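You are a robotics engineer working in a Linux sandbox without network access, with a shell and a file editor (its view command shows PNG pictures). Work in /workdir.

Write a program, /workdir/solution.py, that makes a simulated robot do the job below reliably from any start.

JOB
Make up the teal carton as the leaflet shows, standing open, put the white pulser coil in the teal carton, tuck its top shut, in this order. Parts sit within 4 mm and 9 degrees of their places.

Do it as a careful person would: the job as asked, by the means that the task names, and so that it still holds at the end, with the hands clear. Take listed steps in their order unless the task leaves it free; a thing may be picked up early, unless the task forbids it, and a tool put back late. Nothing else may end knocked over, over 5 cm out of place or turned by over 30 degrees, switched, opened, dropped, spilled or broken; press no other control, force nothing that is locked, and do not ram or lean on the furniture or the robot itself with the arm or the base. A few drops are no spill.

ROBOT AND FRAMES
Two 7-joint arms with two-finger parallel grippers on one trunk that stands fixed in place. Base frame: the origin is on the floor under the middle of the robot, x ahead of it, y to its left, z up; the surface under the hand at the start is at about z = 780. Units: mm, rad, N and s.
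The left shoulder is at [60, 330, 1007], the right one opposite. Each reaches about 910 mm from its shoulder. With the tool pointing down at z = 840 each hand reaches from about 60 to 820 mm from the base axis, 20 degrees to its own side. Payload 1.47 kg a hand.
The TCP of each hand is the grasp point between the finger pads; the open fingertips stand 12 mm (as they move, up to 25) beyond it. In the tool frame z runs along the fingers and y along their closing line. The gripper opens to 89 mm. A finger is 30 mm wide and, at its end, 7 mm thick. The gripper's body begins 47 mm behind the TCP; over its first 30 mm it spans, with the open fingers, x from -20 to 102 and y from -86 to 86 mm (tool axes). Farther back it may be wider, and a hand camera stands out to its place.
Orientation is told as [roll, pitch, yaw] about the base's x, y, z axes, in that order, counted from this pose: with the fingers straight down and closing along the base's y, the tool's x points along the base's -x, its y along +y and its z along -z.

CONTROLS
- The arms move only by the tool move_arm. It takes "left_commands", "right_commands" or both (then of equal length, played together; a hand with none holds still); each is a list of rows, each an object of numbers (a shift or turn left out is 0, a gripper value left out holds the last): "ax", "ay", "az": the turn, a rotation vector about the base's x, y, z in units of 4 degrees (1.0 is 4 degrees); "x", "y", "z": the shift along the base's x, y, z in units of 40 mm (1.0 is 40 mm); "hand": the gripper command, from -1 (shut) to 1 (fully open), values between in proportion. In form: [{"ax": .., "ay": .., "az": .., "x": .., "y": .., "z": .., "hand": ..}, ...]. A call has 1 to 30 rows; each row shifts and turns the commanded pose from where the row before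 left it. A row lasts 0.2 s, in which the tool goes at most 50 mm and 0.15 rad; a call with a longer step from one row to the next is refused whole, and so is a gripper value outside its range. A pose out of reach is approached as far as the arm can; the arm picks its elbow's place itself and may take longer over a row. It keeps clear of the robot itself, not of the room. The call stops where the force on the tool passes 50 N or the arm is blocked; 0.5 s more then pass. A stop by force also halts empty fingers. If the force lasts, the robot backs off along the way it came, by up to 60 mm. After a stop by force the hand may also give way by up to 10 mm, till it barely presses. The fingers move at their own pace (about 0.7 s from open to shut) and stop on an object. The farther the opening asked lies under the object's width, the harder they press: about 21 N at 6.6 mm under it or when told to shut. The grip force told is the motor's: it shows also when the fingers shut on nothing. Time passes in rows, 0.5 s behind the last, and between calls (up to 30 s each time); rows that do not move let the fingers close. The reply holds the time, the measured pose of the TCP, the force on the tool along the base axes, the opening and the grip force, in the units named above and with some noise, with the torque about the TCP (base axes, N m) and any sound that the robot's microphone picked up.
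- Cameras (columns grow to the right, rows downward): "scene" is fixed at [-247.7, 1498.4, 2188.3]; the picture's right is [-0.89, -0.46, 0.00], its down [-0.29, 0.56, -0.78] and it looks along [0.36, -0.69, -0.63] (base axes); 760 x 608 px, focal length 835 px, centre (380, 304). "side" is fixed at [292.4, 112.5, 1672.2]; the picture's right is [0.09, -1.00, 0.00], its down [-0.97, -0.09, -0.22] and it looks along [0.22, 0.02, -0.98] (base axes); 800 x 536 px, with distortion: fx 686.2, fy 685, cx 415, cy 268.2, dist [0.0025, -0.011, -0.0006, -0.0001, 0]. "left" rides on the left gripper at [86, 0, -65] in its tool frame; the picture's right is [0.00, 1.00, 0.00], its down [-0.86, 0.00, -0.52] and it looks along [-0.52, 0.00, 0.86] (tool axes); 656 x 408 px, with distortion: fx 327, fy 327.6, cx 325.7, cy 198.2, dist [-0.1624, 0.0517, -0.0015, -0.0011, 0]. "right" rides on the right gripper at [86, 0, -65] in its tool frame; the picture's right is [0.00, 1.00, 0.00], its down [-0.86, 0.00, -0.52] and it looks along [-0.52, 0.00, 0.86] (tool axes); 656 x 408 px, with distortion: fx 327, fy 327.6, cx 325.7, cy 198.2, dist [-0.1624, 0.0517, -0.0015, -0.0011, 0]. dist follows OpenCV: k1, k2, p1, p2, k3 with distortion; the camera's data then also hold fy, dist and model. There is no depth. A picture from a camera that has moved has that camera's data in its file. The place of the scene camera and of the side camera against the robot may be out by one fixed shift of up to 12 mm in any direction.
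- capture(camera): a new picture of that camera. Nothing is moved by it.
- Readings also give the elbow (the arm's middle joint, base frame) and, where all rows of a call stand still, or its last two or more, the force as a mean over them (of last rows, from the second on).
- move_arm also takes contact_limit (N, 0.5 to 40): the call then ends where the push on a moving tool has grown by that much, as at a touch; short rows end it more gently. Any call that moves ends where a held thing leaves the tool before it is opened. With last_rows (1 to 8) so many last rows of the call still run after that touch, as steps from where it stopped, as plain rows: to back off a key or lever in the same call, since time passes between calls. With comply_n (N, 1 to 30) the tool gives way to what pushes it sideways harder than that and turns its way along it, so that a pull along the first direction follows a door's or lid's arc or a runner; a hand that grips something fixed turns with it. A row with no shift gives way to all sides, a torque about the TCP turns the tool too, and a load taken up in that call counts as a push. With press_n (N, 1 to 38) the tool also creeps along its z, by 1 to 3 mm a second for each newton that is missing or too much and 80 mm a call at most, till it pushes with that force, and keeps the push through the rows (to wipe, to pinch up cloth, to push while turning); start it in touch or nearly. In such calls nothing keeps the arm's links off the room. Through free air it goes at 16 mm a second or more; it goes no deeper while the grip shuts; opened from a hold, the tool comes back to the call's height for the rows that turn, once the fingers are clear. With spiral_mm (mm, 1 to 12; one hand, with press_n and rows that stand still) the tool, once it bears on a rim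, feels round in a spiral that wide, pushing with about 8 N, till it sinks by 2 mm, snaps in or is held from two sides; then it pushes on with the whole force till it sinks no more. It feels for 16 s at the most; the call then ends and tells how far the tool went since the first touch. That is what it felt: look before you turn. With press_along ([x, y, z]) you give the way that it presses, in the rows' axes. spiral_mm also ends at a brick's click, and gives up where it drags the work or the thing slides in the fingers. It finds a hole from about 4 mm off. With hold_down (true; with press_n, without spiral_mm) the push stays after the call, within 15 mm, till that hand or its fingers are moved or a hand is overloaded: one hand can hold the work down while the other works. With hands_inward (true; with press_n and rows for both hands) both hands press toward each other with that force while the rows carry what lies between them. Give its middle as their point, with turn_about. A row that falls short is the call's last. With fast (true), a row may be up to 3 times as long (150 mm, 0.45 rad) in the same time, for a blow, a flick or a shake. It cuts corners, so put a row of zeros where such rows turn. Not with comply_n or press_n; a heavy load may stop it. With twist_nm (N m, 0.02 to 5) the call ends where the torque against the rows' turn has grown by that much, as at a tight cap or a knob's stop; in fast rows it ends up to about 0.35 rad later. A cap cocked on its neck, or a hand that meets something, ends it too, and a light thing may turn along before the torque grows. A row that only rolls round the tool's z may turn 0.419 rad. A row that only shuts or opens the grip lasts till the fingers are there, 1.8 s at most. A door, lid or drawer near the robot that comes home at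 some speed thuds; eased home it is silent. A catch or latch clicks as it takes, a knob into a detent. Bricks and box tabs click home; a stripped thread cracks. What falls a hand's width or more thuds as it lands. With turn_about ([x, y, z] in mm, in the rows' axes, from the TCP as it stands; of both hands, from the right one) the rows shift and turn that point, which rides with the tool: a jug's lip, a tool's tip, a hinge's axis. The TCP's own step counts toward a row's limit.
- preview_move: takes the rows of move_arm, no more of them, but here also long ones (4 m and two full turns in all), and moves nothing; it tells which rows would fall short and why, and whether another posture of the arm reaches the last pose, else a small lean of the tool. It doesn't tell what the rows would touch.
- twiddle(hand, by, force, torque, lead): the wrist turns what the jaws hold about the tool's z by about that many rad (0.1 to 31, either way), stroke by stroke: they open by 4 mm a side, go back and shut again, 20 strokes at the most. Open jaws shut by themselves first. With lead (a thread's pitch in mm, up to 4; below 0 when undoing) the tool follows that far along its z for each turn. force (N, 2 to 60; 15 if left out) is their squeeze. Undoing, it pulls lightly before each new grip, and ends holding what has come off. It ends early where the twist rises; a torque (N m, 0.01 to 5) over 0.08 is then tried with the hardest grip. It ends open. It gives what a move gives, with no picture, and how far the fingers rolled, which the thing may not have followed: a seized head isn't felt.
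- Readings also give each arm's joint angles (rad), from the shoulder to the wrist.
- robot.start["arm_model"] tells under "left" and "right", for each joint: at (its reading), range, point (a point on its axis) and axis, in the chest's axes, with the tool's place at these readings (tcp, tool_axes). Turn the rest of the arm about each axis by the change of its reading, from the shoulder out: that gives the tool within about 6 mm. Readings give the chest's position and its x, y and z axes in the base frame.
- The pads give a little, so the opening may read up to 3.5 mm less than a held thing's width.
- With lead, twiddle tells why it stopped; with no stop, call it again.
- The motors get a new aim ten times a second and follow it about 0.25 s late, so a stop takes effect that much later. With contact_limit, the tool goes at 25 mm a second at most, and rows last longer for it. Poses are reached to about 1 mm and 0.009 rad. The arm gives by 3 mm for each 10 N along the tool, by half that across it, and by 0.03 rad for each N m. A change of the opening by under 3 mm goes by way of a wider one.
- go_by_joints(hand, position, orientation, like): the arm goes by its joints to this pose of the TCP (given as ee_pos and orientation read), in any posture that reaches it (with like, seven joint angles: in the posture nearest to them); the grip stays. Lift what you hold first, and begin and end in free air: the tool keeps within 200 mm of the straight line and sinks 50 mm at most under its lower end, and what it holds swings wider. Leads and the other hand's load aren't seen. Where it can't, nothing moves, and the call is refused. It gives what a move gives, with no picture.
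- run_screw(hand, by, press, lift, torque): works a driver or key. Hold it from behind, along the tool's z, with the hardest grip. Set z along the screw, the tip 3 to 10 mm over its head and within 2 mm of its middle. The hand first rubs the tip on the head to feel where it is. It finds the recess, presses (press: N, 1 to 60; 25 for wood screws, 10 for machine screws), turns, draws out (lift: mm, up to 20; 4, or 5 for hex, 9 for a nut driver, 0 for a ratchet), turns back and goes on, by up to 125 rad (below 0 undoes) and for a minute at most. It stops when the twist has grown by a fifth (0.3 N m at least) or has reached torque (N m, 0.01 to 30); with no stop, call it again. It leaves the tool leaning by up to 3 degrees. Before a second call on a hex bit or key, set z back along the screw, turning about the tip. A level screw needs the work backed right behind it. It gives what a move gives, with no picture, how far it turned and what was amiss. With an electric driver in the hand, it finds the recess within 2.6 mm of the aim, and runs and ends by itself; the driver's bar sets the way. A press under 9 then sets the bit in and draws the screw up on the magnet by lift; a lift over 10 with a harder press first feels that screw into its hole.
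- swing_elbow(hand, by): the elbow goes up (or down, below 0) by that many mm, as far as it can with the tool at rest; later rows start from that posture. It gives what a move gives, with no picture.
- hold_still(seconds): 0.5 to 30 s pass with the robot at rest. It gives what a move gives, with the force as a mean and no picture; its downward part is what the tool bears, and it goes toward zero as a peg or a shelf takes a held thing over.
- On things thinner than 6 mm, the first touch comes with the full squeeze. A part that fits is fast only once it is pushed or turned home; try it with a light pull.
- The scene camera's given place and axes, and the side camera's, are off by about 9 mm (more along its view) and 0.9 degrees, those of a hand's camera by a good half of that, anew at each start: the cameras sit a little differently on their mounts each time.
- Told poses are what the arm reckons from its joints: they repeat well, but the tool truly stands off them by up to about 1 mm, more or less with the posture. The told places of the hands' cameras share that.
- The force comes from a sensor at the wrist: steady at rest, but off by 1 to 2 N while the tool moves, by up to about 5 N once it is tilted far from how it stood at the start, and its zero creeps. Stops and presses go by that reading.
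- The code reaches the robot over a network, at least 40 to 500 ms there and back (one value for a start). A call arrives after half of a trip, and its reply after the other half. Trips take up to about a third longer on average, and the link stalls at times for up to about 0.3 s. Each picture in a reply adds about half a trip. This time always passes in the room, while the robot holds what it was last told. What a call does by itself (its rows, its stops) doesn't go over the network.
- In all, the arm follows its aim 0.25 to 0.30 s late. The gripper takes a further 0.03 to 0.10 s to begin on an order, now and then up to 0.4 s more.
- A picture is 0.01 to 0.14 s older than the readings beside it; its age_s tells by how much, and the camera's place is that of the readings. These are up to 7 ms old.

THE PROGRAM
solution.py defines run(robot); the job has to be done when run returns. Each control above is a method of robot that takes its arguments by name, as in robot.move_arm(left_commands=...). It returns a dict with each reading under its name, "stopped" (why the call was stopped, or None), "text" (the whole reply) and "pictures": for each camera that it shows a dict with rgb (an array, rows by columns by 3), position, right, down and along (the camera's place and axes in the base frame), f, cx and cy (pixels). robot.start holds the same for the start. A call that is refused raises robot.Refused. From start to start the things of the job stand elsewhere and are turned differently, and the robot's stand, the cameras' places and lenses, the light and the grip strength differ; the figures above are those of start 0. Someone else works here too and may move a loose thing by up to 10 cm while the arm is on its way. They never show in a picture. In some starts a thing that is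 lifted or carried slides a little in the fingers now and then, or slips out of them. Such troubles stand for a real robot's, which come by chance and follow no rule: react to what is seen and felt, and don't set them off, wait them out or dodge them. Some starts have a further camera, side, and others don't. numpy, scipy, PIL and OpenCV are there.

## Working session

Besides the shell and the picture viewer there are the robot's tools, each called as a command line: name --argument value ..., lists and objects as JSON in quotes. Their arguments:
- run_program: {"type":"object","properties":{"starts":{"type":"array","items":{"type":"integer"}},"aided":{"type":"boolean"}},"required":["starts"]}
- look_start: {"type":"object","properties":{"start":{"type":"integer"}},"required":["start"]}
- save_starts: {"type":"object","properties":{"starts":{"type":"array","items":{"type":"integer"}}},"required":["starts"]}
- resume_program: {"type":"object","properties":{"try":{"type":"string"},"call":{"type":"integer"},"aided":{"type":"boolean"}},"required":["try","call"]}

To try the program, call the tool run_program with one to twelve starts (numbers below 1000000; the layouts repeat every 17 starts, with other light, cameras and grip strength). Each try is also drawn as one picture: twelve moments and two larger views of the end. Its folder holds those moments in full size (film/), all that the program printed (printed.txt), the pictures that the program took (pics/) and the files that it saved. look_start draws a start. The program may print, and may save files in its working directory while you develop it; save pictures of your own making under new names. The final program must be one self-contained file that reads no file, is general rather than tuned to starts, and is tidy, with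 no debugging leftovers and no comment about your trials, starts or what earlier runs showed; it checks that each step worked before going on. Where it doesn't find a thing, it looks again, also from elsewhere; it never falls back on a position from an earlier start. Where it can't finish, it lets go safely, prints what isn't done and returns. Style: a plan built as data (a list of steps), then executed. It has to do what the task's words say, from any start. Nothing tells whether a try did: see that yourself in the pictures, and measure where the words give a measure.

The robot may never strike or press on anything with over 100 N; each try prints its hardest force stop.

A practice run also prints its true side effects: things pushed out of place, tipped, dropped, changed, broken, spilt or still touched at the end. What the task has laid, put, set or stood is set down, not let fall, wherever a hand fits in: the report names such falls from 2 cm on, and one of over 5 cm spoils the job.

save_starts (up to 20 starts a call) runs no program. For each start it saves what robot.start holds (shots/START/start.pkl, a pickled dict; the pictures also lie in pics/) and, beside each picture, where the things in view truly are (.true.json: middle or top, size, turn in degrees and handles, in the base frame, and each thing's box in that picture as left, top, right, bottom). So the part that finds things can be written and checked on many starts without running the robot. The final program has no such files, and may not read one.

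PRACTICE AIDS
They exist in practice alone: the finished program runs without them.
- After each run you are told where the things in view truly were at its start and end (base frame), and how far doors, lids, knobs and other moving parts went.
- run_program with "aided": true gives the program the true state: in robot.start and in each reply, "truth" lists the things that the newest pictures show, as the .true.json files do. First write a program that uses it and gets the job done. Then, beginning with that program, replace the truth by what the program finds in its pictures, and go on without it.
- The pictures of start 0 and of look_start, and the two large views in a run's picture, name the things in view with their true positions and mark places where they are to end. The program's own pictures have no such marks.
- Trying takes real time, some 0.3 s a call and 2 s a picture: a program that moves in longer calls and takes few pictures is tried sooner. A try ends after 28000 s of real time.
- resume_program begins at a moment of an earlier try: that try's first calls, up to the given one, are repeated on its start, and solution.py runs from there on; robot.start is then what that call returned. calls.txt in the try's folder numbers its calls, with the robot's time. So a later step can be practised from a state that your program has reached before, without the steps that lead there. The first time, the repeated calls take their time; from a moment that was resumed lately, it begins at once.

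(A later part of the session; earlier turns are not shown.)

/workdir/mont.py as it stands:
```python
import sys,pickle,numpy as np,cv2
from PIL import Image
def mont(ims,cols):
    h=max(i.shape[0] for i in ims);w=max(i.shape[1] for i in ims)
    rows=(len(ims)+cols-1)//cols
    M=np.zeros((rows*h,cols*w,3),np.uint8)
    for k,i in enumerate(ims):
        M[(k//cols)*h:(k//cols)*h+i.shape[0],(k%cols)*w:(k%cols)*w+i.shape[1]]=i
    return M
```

run_program --starts '[12,10,14]' --aided true

```text
start 12: the program ran to its end; ended at 72 s after 71 calls; force stops 0; side effects: teal carton is still touched; teal carton  back is still touched; picture: runs/035_start12/film.png
truly, at the start (base frame, mm): white pulser coil middle [489.0, -49.0, 790.0], turned 49.0 degrees; teal carton top [577.0, 66.0, 819.0], turned -156.0 degrees; back box flap middle [565.0, -344.0, 915.0], turned to -18.0 degrees (shut 90.0, open -18.0); top tuck middle [499.0, 132.0, 802.0], turned to 0.0 degrees (shut 90.0, open 0.0); left box flap middle [456.0, -430.0, 912.0], turned to -18.0 degrees (shut 90.0, open -18.0); sealed carton middle [495.0, -383.0, 850.0], turned 0.0 degrees; top lid middle [511.0, 107.0, 802.0], turned to 0.0 degrees (shut 90.0, open 0.0); sealed carton middle [542.0, -383.0, 850.0], turned 0.0 degrees; bottom label-side dust flap middle [541.0, 36.0, 799.0], turned to -0.0 degrees (shut 90.0, open 0.0); carton panel middle [529.0, 66.0, 802.0], turned to 6.0 degrees (shut 0.0, open 90.0); top far-side dust flap middle [555.0, 113.0, 800.0], turned to 0.0 degrees (shut 90.0, open 0.0); side panel middle [529.0, 66.0, 799.0], turned to 6.0 degrees (shut 0.0, open 90.0); bottom tuck middle [599.0, 19.0, 796.0], turned to -0.0 degrees (shut 90.0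, open 0.0); sealed carton middle [588.0, -383.0, 850.0], turned 0.0 degrees; sealed carton middle [495.0, -430.0, 850.0], turned 0.0 degrees; bottom lid middle [587.0, 44.0, 796.0], turned to -0.0 degrees (shut 90.0, open 0.0)
truly, at the end (base frame, mm): teal carton middle [508.0, 164.0, 875.0], turned -10.0 degrees; white pulser coil middle [489.0, -49.0, 790.0], turned 49.0 degrees; teal carton top [506.0, 133.0, 875.0], turned -10.0 degrees; carton panel middle [491.0, 149.0, 903.0], turned to 105.2 degrees (shut 0.0, open 90.0); carton panel middle [476.0, 133.0, 886.0], turned to 105.2 degrees (shut 0.0, open 90.0); top far-side dust flap middle [468.0, 171.0, 902.0], turned to 0.1 degrees (shut 90.0, open 0.0); bottom far-side dust flap middle [515.0, 126.0, 903.0], turned to 0.1 degrees (shut 90.0, open 0.0); side panel middle [492.0, 148.0, 858.0], turned to 105.2 degrees (shut 0.0, open 90.0); top lid middle [445.0, 165.0, 885.0], turned to 0.5 degrees (shut 90.0, open 0.0); top label-side dust flap middle [471.0, 172.0, 857.0], turned to -0.1 degrees (shut 90.0, open 0.0); bottom label-side dust flap middle [514.0, 124.0, 859.0], turned to -0.1 degrees (shut 90.0, open 0.0); bottom lid middle [539.0, 132.0, 876.0], turned to 0.0 degrees (shut 90.0, open 0.0); top tuck middle [426.0, 185.0, 884.0], turned to 0.0 degrees (shut 90.0, open 0.0); bottom tuck middle [558.0, 112.0, 876.0], turned to -0.0 degrees (shut 90.0, open 0.0); blank rest middle [552.0, 76.0, 789.0], turned -66.0 degrees; left box flap middle [456.0, -430.0, 912.0], turned to -18.0 degrees (shut 90.0, open -18.0)
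truly, parts that move: back box flap turns from 90 (shut) to -18 (open) degrees: -18 at the start, -18 to -18 on the way, -18 at the end; top tuck turns from 90 (shut) to 0 (open) degrees: 0 at the start, 0 to 0 on the way, 0 at the end; left box flap turns from 90 (shut) to -18 (open) degrees: -18 at the start, -18 to -18 on the way, -18 at the end; top lid turns from 90 (shut) to 0 (open) degrees: 0 at the start, 0 to 0.6 on the way, 0.5 at the end; bottom label-side dust flap turns from 90 (shut) to 0 (open) degrees: -0 at the start, -0.1 to -0 on the way, -0.1 at the end; carton panel turns from 0 (shut) to 90 (open) degrees: 6 at the start, 6 to 6 on the way, 6 at the end; top far-side dust flap turns from 90 (shut) to 0 (open) degrees: 0 at the start, 0 to 0.1 on the way, 0.1 at the end; side panel turns from 0 (shut) to 90 (open) degrees: 6 at the start, 5.9 to 133.4 on the way, 105.2 at the end
grip S 12.5 corner [5.5, -23.1, 797.0] mid [26.1, -21.3, 820.0] yaw -156.0 gap 87.5 gf 26.8 Fz 4.5
up S 133.4 corner [30.1, -22.0, 799.0] mid [15.7, -19.9, 826.0] yaw -156.0 gap 36.0 gf 0.0 Fz -0.3
STOP left stopped in row 2 (left hand): the held thing left the tool; the commanded pose is now the measured one
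tilt S 131.8 corner [34.6, -21.8, 797.0] mid [13.5, -20.0, 819.0] yaw -156.0 gap 37.2 gf 0.1 Fz -0.3
free S 93.6 corner [39.1, -21.6, 797.0] mid [16.1, -19.0, 817.0] yaw 24.0 gap 76.0 gf 0.0 Fz -0.4
lift S 90.5 corner [35.9, -21.3, 837.0] mid [13.5, -20.0, 859.0] yaw 32.0 gap 45.5 gf 27.4 Fz -0.3
lift 33.5 [ -0.5   1.6  18.  -15.1  90.5] gap 45.5 27.4
a0 35.0 [ -1.3   2.3  18.9 -14.3  99. ] gap 44.8 26.1
a2 41.4 [ -1.6   1.6  20.4 -14.3  99.1] gap 45.2 26.5
a3 44.8 [ -3.    1.4  20.1 -14.2 104.6] gap 44.5 23.9

start 10: the program ran to its end; ended at 85 s after 63 calls; force stops 0; side effects: none; picture: runs/035_start10/film.png
truly, at the start (base frame, mm): white pulser coil middle [540.0, 52.0, 790.0], turned 23.0 degrees; teal carton top [554.0, 163.0, 819.0], turned 170.0 degrees; back box flap middle [565.0, -244.0, 915.0], turned to -18.0 degrees (shut 90.0, open -18.0); top lid middle [522.0, 235.0, 802.0], turned to 0.0 degrees (shut 90.0, open 0.0); top tuck middle [527.0, 262.0, 802.0], turned to 0.0 degrees (shut 90.0, open 0.0); carton panel middle [514.0, 191.0, 802.0], turned to 6.0 degrees (shut 0.0, open 90.0); side panel middle [514.0, 191.0, 799.0], turned to 6.0 degrees (shut 0.0, open 90.0); bottom label-side dust flap middle [507.0, 160.0, 799.0], turned to -0.0 degrees (shut 90.0, open 0.0); top far-side dust flap middle [562.0, 215.0, 800.0], turned to 0.0 degrees (shut 90.0, open 0.0); carton panel middle [558.0, 183.0, 800.0], turned to 6.0 degrees (shut 0.0, open 90.0); blank rest middle [539.0, 187.0, 789.0], turned -100.0 degrees; bottom far-side dust flap middle [553.0, 151.0, 799.0], turned to 0.0 degrees (shut 90.0, open 0.0); bottom tuck middle [544.0, 112.0, 796.0], turned to -0.0 degrees (shut 90.0, open 0.0); bottom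 lid middle [549.0, 140.0, 796.0], turned to -0.0 degrees (shut 90.0, open 0.0); left box flap middle [456.0, -330.0, 912.0], turned to -18.0 degrees (shut 90.0, open -18.0); sealed carton middle [495.0, -283.0, 850.0], turned 0.0 degrees
truly, at the end (base frame, mm): teal carton middle [436.0, -11.0, 825.0], turned 28.0 degrees; white pulser coil middle [540.0, 52.0, 790.0], turned 23.0 degrees; teal carton top [446.0, -29.0, 803.0], turned 28.0 degrees; bottom lid middle [457.0, -50.0, 825.0], turned to 0.8 degrees (shut 90.0, open 0.0); bottom tuck middle [470.0, -74.0, 824.0], turned to -0.0 degrees (shut 90.0, open 0.0); bottom label-side dust flap middle [472.0, -28.0, 802.0], turned to 1.4 degrees (shut 90.0, open 0.0); side panel middle [457.0, 0.0, 803.0], turned to 88.3 degrees (shut 0.0, open 90.0); top label-side dust flap middle [440.0, 28.0, 804.0], turned to 4.6 degrees (shut 90.0, open 0.0); bottom far-side dust flap middle [432.0, -49.0, 804.0], turned to 0.5 degrees (shut 90.0, open 0.0); carton panel middle [417.0, -21.0, 803.0], turned to 88.3 degrees (shut 0.0, open 90.0); carton panel middle [437.0, -10.0, 780.0], turned to 88.3 degrees (shut 0.0, open 90.0); top far-side dust flap middle [402.0, 8.0, 802.0], turned to 0.1 degrees (shut 90.0, open 0.0); top lid middle [416.0, 29.0, 781.0], turned to 1.4 degrees (shut 90.0, open 0.0); top tuck middle [403.0, 54.0, 782.0], turned to 0.0 degrees (shut 90.0, open 0.0); left box flap middle [456.0, -330.0, 912.0], turned to -18.0 degrees (shut 90.0, open -18.0); blank rest middle [542.0, 186.0, 789.0], turned -100.0 degrees
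truly, parts that move: back box flap turns from 90 (shut) to -18 (open) degrees: -18 at the start, -18 to -18 on the way, -18 at the end; top lid turns from 90 (shut) to 0 (open) degrees: 0 at the start, 0 to 1.4 on the way, 1.4 at the end; top tuck turns from 90 (shut) to 0 (open) degrees: 0 at the start, 0 to 0 on the way, 0 at the end; carton panel turns from 0 (shut) to 90 (open) degrees: 6 at the start, 6 to 6 on the way, 6 at the end; side panel turns from 0 (shut) to 90 (open) degrees: 6 at the start, 6 to 131.5 on the way, 88.3 at the end; bottom label-side dust flap turns from 90 (shut) to 0 (open) degrees: -0 at the start, -0 to 1.4 on the way, 1.4 at the end; top far-side dust flap turns from 90 (shut) to 0 (open) degrees: 0 at the start, 0 to 0.1 on the way, 0.1 at the end; carton panel turns from 0 (shut) to 90 (open) degrees: 6 at the start, 6 to 6 on the way, 6 at the end
grip S 9.3 corner [5.9, -21.4, 797.0] mid [26.8, -18.7, 820.0] yaw 170.0 gap 87.7 gf 21.5 Fz 2.7
up S 131.4 corner [31.2, -21.0, 799.0] mid [15.7, -19.6, 827.0] yaw 170.0 gap 37.1 gf 0.5 Fz 0.2
STOP left stopped in row 2 (left hand): the held thing left the tool; the commanded pose is now the measured one
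tilt S 131.5 corner [35.3, -21.2, 797.0] mid [13.6, -19.0, 819.0] yaw 165.0 gap 37.1 gf 0.2 Fz 0.3
free S 95.0 corner [46.3, -14.2, 797.0] mid [22.3, -16.4, 817.0] yaw -2.0 gap 76.5 gf 0.0 Fz 0.1
lift S 90.2 corner [36.3, -21.1, 837.0] mid [14.6, -18.8, 859.0] yaw -89.0 gap 45.6 gf 17.3 Fz -0.3
lift 38.3 [ -0.6   0.6  18.2 -14.7  90.2] gap 45.6 17.3
a7 71.7 [ -1.5   0.4  19.2 -13.9  97.7] gap 45.1 16.6
a9 82.5 [116.2 -22.  -62.5 -11.5  88.3] gap 38.4 0.1
STOP left stopped in row 1 (left hand): the held thing left the tool; the commanded pose is now the measured one

start 14: the program ran to its end; ended at 42 s after 27 calls; force stops 0; side effects: none; picture: runs/035_start14/film.png
truly, at the start (base frame, mm): white pulser coil middle [573.0, -77.0, 790.0], turned 130.0 degrees; teal carton top [600.0, 33.0, 819.0], turned -166.0 degrees; top tuck middle [536.0, 113.0, 802.0], turned to 0.0 degrees (shut 90.0, open 0.0); top lid middle [542.0, 86.0, 802.0], turned to 0.0 degrees (shut 90.0, open 0.0); top far-side dust flap middle [587.0, 84.0, 800.0], turned to 0.0 degrees (shut 90.0, open 0.0); carton panel middle [553.0, 43.0, 802.0], turned to 6.0 degrees (shut 0.0, open 90.0); side panel middle [553.0, 43.0, 799.0], turned to 6.0 degrees (shut 0.0, open 90.0); back box flap middle [565.0, -344.0, 915.0], turned to -18.0 degrees (shut 90.0, open -18.0); carton panel middle [596.0, 53.0, 800.0], turned to 6.0 degrees (shut 0.0, open 90.0); bottom label-side dust flap middle [559.0, 11.0, 799.0], turned to -0.0 degrees (shut 90.0, open 0.0); blank rest middle [577.0, 48.0, 789.0], turned -76.0 degrees; left box flap middle [456.0, -430.0, 912.0], turned to -18.0 degrees (shut 90.0, open -18.0); bottom far-side dust flap middle [604.0, 22.0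, 799.0], turned to 0.0 degrees (shut 90.0, open 0.0); sealed carton middle [495.0, -383.0, 850.0], turned 0.0 degrees; bottom lid middle [606.0, 10.0, 796.0], turned to -0.0 degrees (shut 90.0, open 0.0); bottom tuck middle [613.0, -17.0, 796.0], turned to -0.0 degrees (shut 90.0, open 0.0)
truly, at the end (base frame, mm): teal carton middle [512.0, 149.0, 803.0], turned -149.0 degrees; white pulser coil middle [573.0, -77.0, 790.0], turned 130.0 degrees; teal carton top [504.0, 119.0, 804.0], turned -149.0 degrees; carton panel middle [494.0, 137.0, 825.0], turned to 88.1 degrees (shut 0.0, open 90.0); top far-side dust flap middle [475.0, 164.0, 825.0], turned to 0.2 degrees (shut 90.0, open 0.0); bottom far-side dust flap middle [512.0, 110.0, 825.0], turned to 0.1 degrees (shut 90.0, open 0.0); carton panel middle [474.0, 125.0, 803.0], turned to 88.1 degrees (shut 0.0, open 90.0); top lid middle [450.0, 162.0, 803.0], turned to 0.1 degrees (shut 90.0, open 0.0); bottom lid middle [536.0, 111.0, 803.0], turned to -0.1 degrees (shut 90.0, open 0.0); top tuck middle [436.0, 186.0, 803.0], turned to 0.0 degrees (shut 90.0, open 0.0); side panel middle [492.0, 136.0, 780.0], turned to 88.1 degrees (shut 0.0, open 90.0); top label-side dust flap middle [476.0, 164.0, 780.0], turned to -0.2 degrees (shut 90.0, open 0.0); bottom label-side dust flap middle [509.0, 108.0, 780.0], turned to -0.0 degrees (shut 90.0, open 0.0); bottom tuck middle [550.0, 88.0, 803.0], turned to -0.0 degrees (shut 90.0, open 0.0); blank rest middle [577.0, 48.0, 789.0], turned -76.0 degrees; left box flap middle [456.0, -430.0, 912.0], turned to -18.0 degrees (shut 90.0, open -18.0)
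truly, parts that move: top tuck turns from 90 (shut) to 0 (open) degrees: 0 at the start, 0 to 0 on the way, 0 at the end; top lid turns from 90 (shut) to 0 (open) degrees: 0 at the start, 0 to 0.2 on the way, 0.1 at the end; top far-side dust flap turns from 90 (shut) to 0 (open) degrees: 0 at the start, 0 to 0.2 on the way, 0.2 at the end; carton panel turns from 0 (shut) to 90 (open) degrees: 6 at the start, 6 to 6 on the way, 6 at the end; side panel turns from 0 (shut) to 90 (open) degrees: 6 at the start, 6 to 132.6 on the way, 88.1 at the end; back box flap turns from 90 (shut) to -18 (open) degrees: -18 at the start, -18 to -18 on the way, -18 at the end; carton panel turns from 0 (shut) to 90 (open) degrees: 6 at the start, 6 to 6 on the way, 6 at the end; bottom label-side dust flap turns from 90 (shut) to 0 (open) degrees: -0 at the start, -0 to -0 on the way, -0 at the end
grip S 9.4 corner [5.3, -21.5, 797.0] mid [26.4, -19.6, 820.0] yaw -166.0 gap 87.7 gf 19.5 Fz 2.0
up S 132.5 corner [32.2, -21.0, 799.0] mid [17.1, -19.3, 826.0] yaw -165.0 gap 36.7 gf 0.2 Fz 0.0
STOP left stopped in row 2 (left hand): the held thing left the tool; the commanded pose is now the measured one
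tilt S 132.5 corner [35.1, -21.8, 797.0] mid [13.8, -20.6, 819.0] yaw 176.0 gap 36.7 gf 0.2 Fz -0.4
free S 94.7 corner [39.2, -21.8, 797.0] mid [15.2, -18.9, 817.0] yaw 14.0 gap 75.5 gf 0.1 Fz -0.1
lift S 90.0 corner [36.1, -22.0, 837.0] mid [15.0, -19.8, 859.0] yaw -71.0 gap 45.6 gf 15.4 Fz 0.5
lift 36.8 [  0.2   2.7  18.9 -15.1  90. ] gap 45.6 15.4
b0 41.1 [  4.3  13.1  97.7 -14.8  88.1] gap 36.7 0.1
```

```bash
cd /workdir
python3 - <<'EOF'
from mont import *
import glob
f=sorted(glob.glob('runs/025_start10/pics/*right.png'))
a=np.array(Image.open(f[0]).convert('RGB')).astype(float);print(f[0],f[6],f[9])
b=np.array(Image.open(f[9]).convert('RGB')).astype(float)
g=lambda x:(255*(x/255)**.55).astype(np.uint8)
A=cv2.resize(g(a[258:408,100:556]),None,fx=3,fy=3,interpolation=cv2.INTER_CUBIC)
B=cv2.resize(g(b[238:408,100:556]),None,fx=3,fy=3,interpolation=cv2.INTER_CUBIC)
Image.fromarray(np.vstack([A,B])).save('v/a.png')
EOF
```

```text
runs/025_start10/pics/157_right.png runs/025_start10/pics/171_right.png runs/025_start10/pics/186_right.png
```

View /workdir/v/a.png

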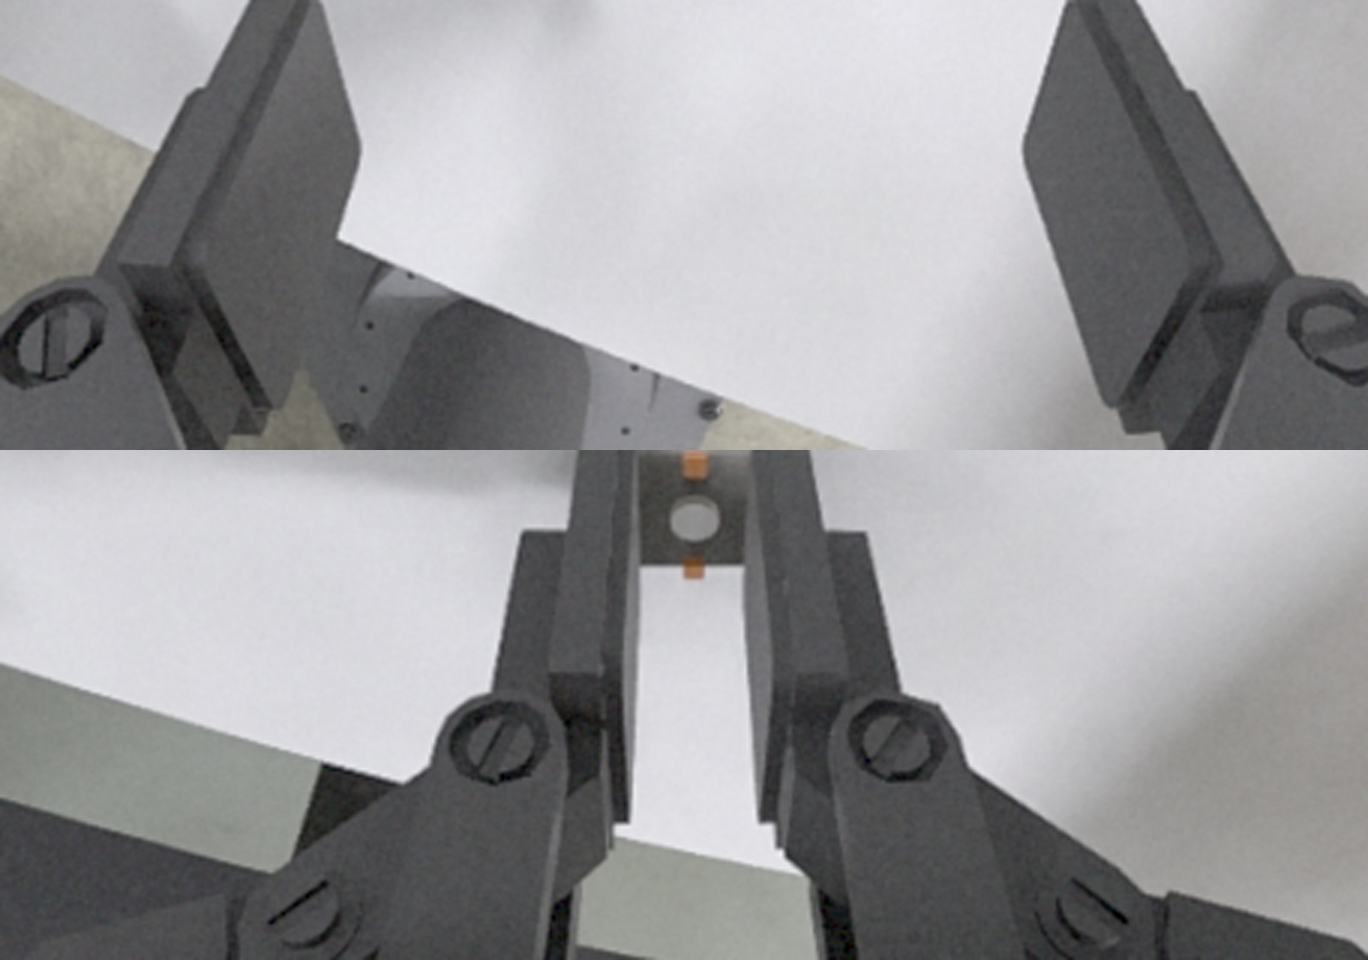

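```bash
cd /workdir && cat lib.py && cat s1.py && cat s2.py
```

```text
import numpy as np, cv2, time
from scipy.spatial.transform import Rotation as Rot
R0=np.diag([-1.,1.,-1.])
def unit(v):
    v=np.asarray(v,float); return v/np.linalg.norm(v)
def rot(axis,deg): return Rot.from_rotvec(unit(axis)*np.radians(deg)).as_matrix()
def pose(R,p):
    T=np.eye(4);T[:3,:3]=R;T[:3,3]=p;return T
def rpy(r,p,y): return Rot.from_euler('xyz',[r,p,y],degrees=True).as_matrix()@R0
def frame(z,x=None,y=None):
    z=unit(z)
    if x is not None:
        x=np.asarray(x,float);x=unit(x-z*(x@z));y=np.cross(z,x)
    else:
        y=np.asarray(y,float);y=unit(y-z*(y@z));x=np.cross(y,z)
    return np.column_stack([x,y,z])
class Bot:
    def __init__(s,robot):
        s.r=robot;s.last=robot.start;s.n=0
        s.cmd={h:s.meas(h) for h in('left','right')}
    def meas(s,h):
        return pose(Rot.from_euler('xyz',s.last[h+'_orientation']).as_matrix()@R0,s.last[h+'_ee_pos'])
    def rows(s,T0,Ts,step=40,turn=0.13,hand=None):
        out=[]
        for T in Ts:
            d=T[:3,3]-T0[:3,3];w=Rot.from_matrix(T[:3,:3]@T0[:3,:3].T).as_rotvec()
            n=max(1,int(np.ceil(max(np.linalg.norm(d)/step,np.linalg.norm(w)/turn))))
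            a=np.degrees(w)/4/n;b=d/40/n
            for i in range(n):
                r=dict(x=float(b[0]),y=float(b[1]),z=float(b[2]),ax=float(a[0]),ay=float(a[1]),az=float(a[2]))
                if hand is not None:r['hand']=hand
                out.append(r)
            T0=T
        return out
    def go(s,h,Ts,step=40,turn=0.13,hand=None,**kw):
        if not isinstance(Ts,list):Ts=[Ts]
        rows=s.rows(s.cmd[h],Ts,step,turn,hand)
        for i in range(0,len(rows),30):
            s.last=s.r.move_arm(**{h+'_commands':rows[i:i+30]},**kw)
            if s.last['stopped']:
                print('STOP',h,s.last['stopped']);s.cmd[h]=s.meas(h);return s.last
        s.cmd[h]=Ts[-1].copy()
        e=np.linalg.norm(s.meas(h)[:3,3]-Ts[-1][:3,3])
        if e>4 or 'out of reach' in s.last['text']:
            print('off',h,round(e,1),[l for l in s.last['text'].split('\n') if 'reach' in l]);s.cmd[h]=s.meas(h)
        return s.last
    def grip(s,h,gap):
        s.last=s.r.move_arm(**{h+'_commands':[{'hand':float(np.clip(gap/89*2-1,-1,1))}]});return s.last
    def cap(s,c):
        r=s.r.capture(camera=c);return r
    def show(s,h,tag=''):
        L=s.last;print(tag,h,'t',L['clock'],'pos',L[h+'_ee_pos'],'F',L[h+'_contact_force'],'gap',L[h+'_finger_gap'],'gf',L[h+'_grip_force'])
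def look(target,direction,dist,xhint):
    """tool pose whose camera looks along direction at target"""
    a=unit(direction);d=-np.asarray(xhint,float);d=unit(d-a*(d@a));r=np.cross(d,a)
    Ct=np.column_stack([[0,1,0],[-.8573,0,-.5147],[-.5147,0,.8573]])
    R=np.column_stack([r,d,a])@Ct.T
    R=Rot.from_matrix(R).as_matrix()
    return pose(R,np.asarray(target)-a*dist-R@np.array([86,0,-65.]))
def tipz(gap): return 12+np.sqrt(55**2-(gap/2-9)**2)-42.04
def jgo(b,h,T,like=None):
    o=Rot.from_matrix(T[:3,:3]@R0.T).as_euler('xyz')
    kw=dict(like=[float(x) for x in like]) if like is not None else {}
    b.last=b.r.go_by_joints(hand=h,position=[float(x) for x in T[:3,3]],orientation=[float(x) for x in o],**kw)
    if b.last['stopped']:print('JSTOP',b.last['stopped'])
    b.cmd[h]=T.copy() if np.linalg.norm(b.meas(h)[:3,3]-T[:3,3])<3 else b.meas(h)
    return b.last
SHORT={'carton panel':'P','side panel':'S','top lid':'TL','top tuck':'TT','bottom lid':'BL','bottom tuck':'BT','bottom label-side dust flap':'BD2','bottom far-side dust flap':'BD1','top label-side dust flap':'TD2','top far-side dust flap':'TD1'}
def tr(r,tag=''):
    T=r.get('truth') or []
    o=' '.join(f"{SHORT[t['name']]}={t['now']}" for t in sorted(T,key=lambda t:t['name']) if t['name'] in SHORT)
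    o+=' '+' '.join(f"{t['name'][:5]}{t.get('centre') or t.get('top')}y{t.get('yaw')}t{t.get('tilt')}" for t in T if t['name'] in('teal carton','blank rest','white pulser coil'))
    print(tag,o)
def tq(b,tag='',cam='left',h='left',keys=('S',)):
    T=b.cap(cam).get('truth') or []
    o=' '.join(f"{SHORT[t['name']]}={t['now']}" for t in sorted(T,key=lambda t:t['name']) if SHORT.get(t['name']) in keys)
    o+=' '+' '.join(f"{[int(x) for x in t['centre']]}" for t in T if t['name']=='teal carton' and 'centre' in t)
    L=b.last;print(tag,o,'gap',L[h+'_finger_gap'],'gf',L[h+'_grip_force'],'F',L[h+'_contact_force'])
def flat_truth(robot):
    """frame on the rest: x to far edge, y to top, origin under the flat's middle at z=0"""
    t=[t for t in robot.start['truth'] if t['name']=='teal carton'][0]
    R=rot([0,0,1],t['yaw']+180)
    p=np.array(t['top'])+R@np.array([-22,20.55,0]);p[2]=0
    return pose(R,p)

def about(T,p,axis,deg):
    R=rot(axis,deg);p=np.asarray(p,float);return pose(R,p-R@p)@T
def shift(T,d):
    U=T.copy();U[:3,3]+=d;return U
def parts(T):
    o={}
    for t in T:
        n=SHORT.get(t['name'])
        if t['name']=='teal carton':n='C' if 'centre' in t else 'G'
        if t['name']=='white pulser coil':n='coil'
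        if n:o[n]=t
    return o
def tube(b,W,tag,cam='left'):
    p=parts(b.cap(cam)['truth']);I=np.linalg.inv(W)
    f=lambda x:(I@np.r_[x,1])[:3].round(1).tolist()
    print(tag,'S',p['S']['now'] if 'S' in p else None,'corner',f(p['S']['pivot']) if 'S' in p else None,'mid',f(p['G']['top']),'yaw',p['G']['yaw'],'gap',b.last['left_finger_gap'],'gf',b.last['left_grip_force'],'Fz',b.last['left_contact_force'][2])
def open_flat(b,W):
    h='left'
    b.go('right',pose(rpy(0,0,0),[400,-300,1120]))
    jgo(b,h,pose(rpy(0,0,-90),[450,200,1050]),[0.6,0.37,-0.11,1.98,0.06,0.8,2.03])
    def P(x,z,be,gap=88.8): # near fingertip inner edge
        R=rot([0,1,0],-be)@rpy(0,0,-90)
        ny=R[:,1]*np.sign(R[0,1])
        return W@pose(R,np.array([x,0,z])+ny*gap/2-R[:,2]*tipz(gap))
    def M(x,z,be,gap,back=10.5): # point on the tool axis, back from the tips
        R=rot([0,1,0],-be)@rpy(0,0,-90)
        return W@pose(R,np.array([x,0,z])-R[:,2]*(tipz(gap)-back))
    b.go(h,[P(-48,900,12),P(-48,820,12)]);b.cmd[h]=b.meas(h)
    b.go(h,[P(-48,788,12),P(-40,788,12)],step=5)
    b.go(h,[P(-40,788,3.5),P(-40,790,-2.5)],turn=.03)
    b.grip(h,37);tube(b,W,'grip')
    c=np.array([34,797]);L=40.5
    b.go(h,M(c[0]-8,c[1]+L+1,8,37),step=30,turn=.1);tube(b,W,'up')
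    t=np.radians(22)
    b.go(h,M(c[0]-L*np.sin(t),c[1]+L*np.cos(t),22,37),step=10);tube(b,W,'tilt')
    b.r.hold_still(seconds=1)
    for g,be,x,z in((48,22,19,830),(58,20,17,826),(68,12,14,824),(76,0,14,824)):
        b.go(h,M(x,z,be,g),step=10,hand=g/44.5-1)
    b.r.hold_still(seconds=2);tube(b,W,'free')
    def G(gap):
        R=rot([1,0,0],-15)@rpy(0,0,-90)
        return W@pose(R,np.array([14,-3,796+44-26])-R[:,2]*tipz(gap))
    b.go(h,G(44))
    b.grip(h,38)
    b.go(h,shift(G(44),[0,0,40]),step=10);tube(b,W,'lift')
np.set_printoptions(precision=1,suppress=True,linewidth=150)
KP={'BL':(22,-22.5,0),'TL':(-22,22.5,0),'BD1':(0,-21.55,22),'BD2':(0,-21.55,-22),'TD1':(0,21.55,22),'TD2':(0,21.55,-22)}
def kfit(p):
    n=[k for k in KP if k in p];A=np.array([KP[k] for k in n],float);B=np.array([p[k]['pivot'] for k in n],float)
    A2=list(A-A.mean(0));B2=list(B-B.mean(0))
    for k in n:
        ax=np.array(p[k]['axis']);m=np.array([0,0,1.]) if k[1]=='L' else np.array([1.,0,0])
        R=Rot.align_vectors(B-B.mean(0),A-A.mean(0))[0].as_matrix()
        A2.append(m*60);B2.append(ax*60*np.sign(ax@R@m))
    R=Rot.align_vectors(B2,A2)[0].as_matrix()
    return pose(R,B.mean(0)-R@A.mean(0))
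EB=pose(np.column_stack([[-1,0,0],[0,0,-1],[0,-1,0]]),[0,-22,0])
ET=pose(np.column_stack([[1,0,0],[0,0,-1],[0,1,0]]),[0,22,0])
def truth(b,cams=('right',)):
    for c in cams:r=b.cap(c)
    return parts(r['truth'])
def st(b,tag,end='B',cam='right'):
    p=truth(b,(cam,));L=b.last
    snd=[l for l in L['text'].split('\n') if 'lick' in l or 'sound' in l or 'hear' in l]
    print(tag,' '.join(f"{k}={p[end+k]['now']}" for k in('D1','D2','L','T') if end+k in p),'S',p['S']['now'] if 'S' in p else '','F',np.array(L['right_contact_force']),'g',L['right_finger_gap'],snd or '')
    return p
def tip(E,R,p,gap,side=0):
    """tool pose with fingertip (middle, or inner edge of the finger on side +-y of the tool) at p in E"""
    return E@pose(R,np.asarray(p,float)-R[:,2]*tipz(gap)-R[:,1]*side*gap/2)
def station(b):
    K=kfit(truth(b,('left',)));b.HK=HK=np.linalg.inv(K)@b.meas('left')
    Ks=pose(rot([0,0,1],12)@rot([1,0,0],-90),(470,60,950))
    b.go('left',[shift(b.cmd['left'],[0,0,80]),Ks@HK])
    E=Ks@EB
    jgo(b,'right',tip(E,frame([0,0,-1],x=[-1,0,0]),[3,0,110],88),[0.7,0.2,0,1.6,0,1.3,.5])
def RV(tau): return frame([-np.sin(np.radians(tau)),0,-np.cos(np.radians(tau))],x=[0,1,0])
def d2(a): return np.array([np.sin(np.radians(a)),0,np.cos(np.radians(a))])
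HG=np.array([-22,0,.5])
def square(b,E,h='right'):
    Rd=frame([0,0,-1],x=[-1,0,0])
    b.go(h,tip(E,Rd,[0,0,80],60),hand=60/44.5-1)
    b.go(h,tip(E,Rd,[0,0,-8],46),step=15)
    b.grip(h,43);st(b,'w');print(b.last['right_grip_force'])
    b.grip('left',50);st(b,'h open')
    b.grip('left',39);st(b,'h shut')
    b.grip(h,56);st(b,'w open')
def dust(b,E,end='B',h='right',hold=3):
    Rd=frame([0,0,-1],x=[-1,0,0])
    b.go(h,tip(E,Rd,[3,0,9],58),step=15)
    b.grip(h,8)
    b.go(h,[tip(E,Rd,[3,0,2],8),tip(E,Rd,[3,0,-2.5],8)],step=4);st(b,'pressed',end)
    b.r.hold_still(seconds=hold)
    b.go(h,tip(E,Rd,[3,0,75],8),step=15);st(b,'up',end)
def prefold(b,E,end='B',h='right'):
    g=6.5
    b.go(h,tip(E,RV(0),[-22,0,75],16),hand=16/44.5-1)
    b.go(h,tip(E,RV(0),HG+45*d2(0),g),step=10);b.grip(h,g)
    Ts=[]
    for th,tau,s,t in((-12,8,6,2),(-25,15,6,2),(-38,22,6,2),(-50,27,5,2),(-61,30,3,2)):
        R=RV(tau);Ts.append(tip(E,R,HG+43*d2(th)-s*R[:,1]-t*R[:,2],g,-1))
    b.go(h,Ts,step=5);b.grip(h,16)
    T=b.cmd[h];b.go(h,shift(T,-T[:3,2]*50),step=8);st(b,'prefolded',end)
def sweep(b,E,h='right'):
    R=RV(8);g=40
    b.go(h,tip(E,R,[-66,0,60],g,-1),hand=g/44.5-1)
    b.go(h,[tip(E,R,p,g,-1) for p in([-66,0,20],[-45,0,24],[-15,0,27],[0,0,22],[5,0,15])],step=8);st(b,'swept')
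def press(b,E,h='right'):
    R=RV(8);g=40
    for z in(12,10.5,9,8,7,5.5,4,2,0.5):
        b.go(h,tip(E,R,[6,0,z],g,-1),step=2);st(b,z)
        if np.linalg.norm(b.last['right_contact_force'])>6:break
    b.go(h,tip(E,R,[6,0,40],g,-1),step=10);st(b,'up')
def vgo(b,E,steps,h='right',step=5,**kw):
    """steps: (tau,x,z,gap,side); gap is ramped with the rows"""
    rows=[];T0=b.cmd[h];g0=b.gap[h] if hasattr(b,'gap') else b.last[h+'_finger_gap']
    for tau,x,z,g,side in steps:
        T=tip(E,RV(tau),[x,0,z],g,side);r=b.rows(T0,[T],step,.08)
        for i,q in enumerate(r):q['hand']=(g0+(g-g0)*(i+1)/len(r))/44.5-1
        rows+=r;T0=T;g0=g
    for i in range(0,len(rows),30):
        b.last=b.r.move_arm(**{h+'_commands':rows[i:i+30]},**kw)
        if b.last['stopped']:print('STOP',b.last['stopped']);b.cmd[h]=b.meas(h);break
    else:b.cmd[h]=T0
    b.gap={h:g0}
def close(b,E,end='B',h='right'):
    b.gap={h:b.last[h+'_finger_gap']}
    vgo(b,E,[(15,14,55,78,1)],step=25);vgo(b,E,[(15,14,3,78,1)],step=8)
    vgo(b,E,[(15,14,3,30.5,1)],step=3);st(b,'over',end)
    vgo(b,E,[(13,-4,22,30.5,-1),(11,1,16.5,30.5,-1),(10,5,11.5,30.5,-1),(10,5.5,11.5,18,-1)],step=4);st(b,'V',end)
    for x2 in np.arange(23,18,-.45):
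        vgo(b,E,[(10,x2,8.5,18,1),(10,x2,7,18,1)],step=2)
        vgo(b,E,[(10,26,8,18,1),(5,8,5.6,18,-1)],step=2);F=b.last[h+'_contact_force'][2];st(b,round(x2,2),end)
        if 'click' in b.last['text']:break
        if F<1:
            vgo(b,E,[(0,9,2,18,-1)],step=2)
            if 'click' in b.last['text']:break
        vgo(b,E,[(10,26,9.5,18,1)],step=3)
    vgo(b,E,[(0,8,75,18,-1)],step=15);st(b,'up',end)
def flip(b):
    Kt=pose(rot([0,0,1],12)@np.column_stack([[-1,0,0],[0,0,1],[0,1,0]]),(470,60,950))
    T0=b.cmd['left'];T1=Kt@b.HK
    Tm=T0@pose(rot([0,0,1],90),[0,0,0])
    b.go('right',shift(b.cmd['right'],[0,-120,50]))
    b.go('left',[Tm,T1]);print(b.last['left_joint angles'])
    return Kt
```

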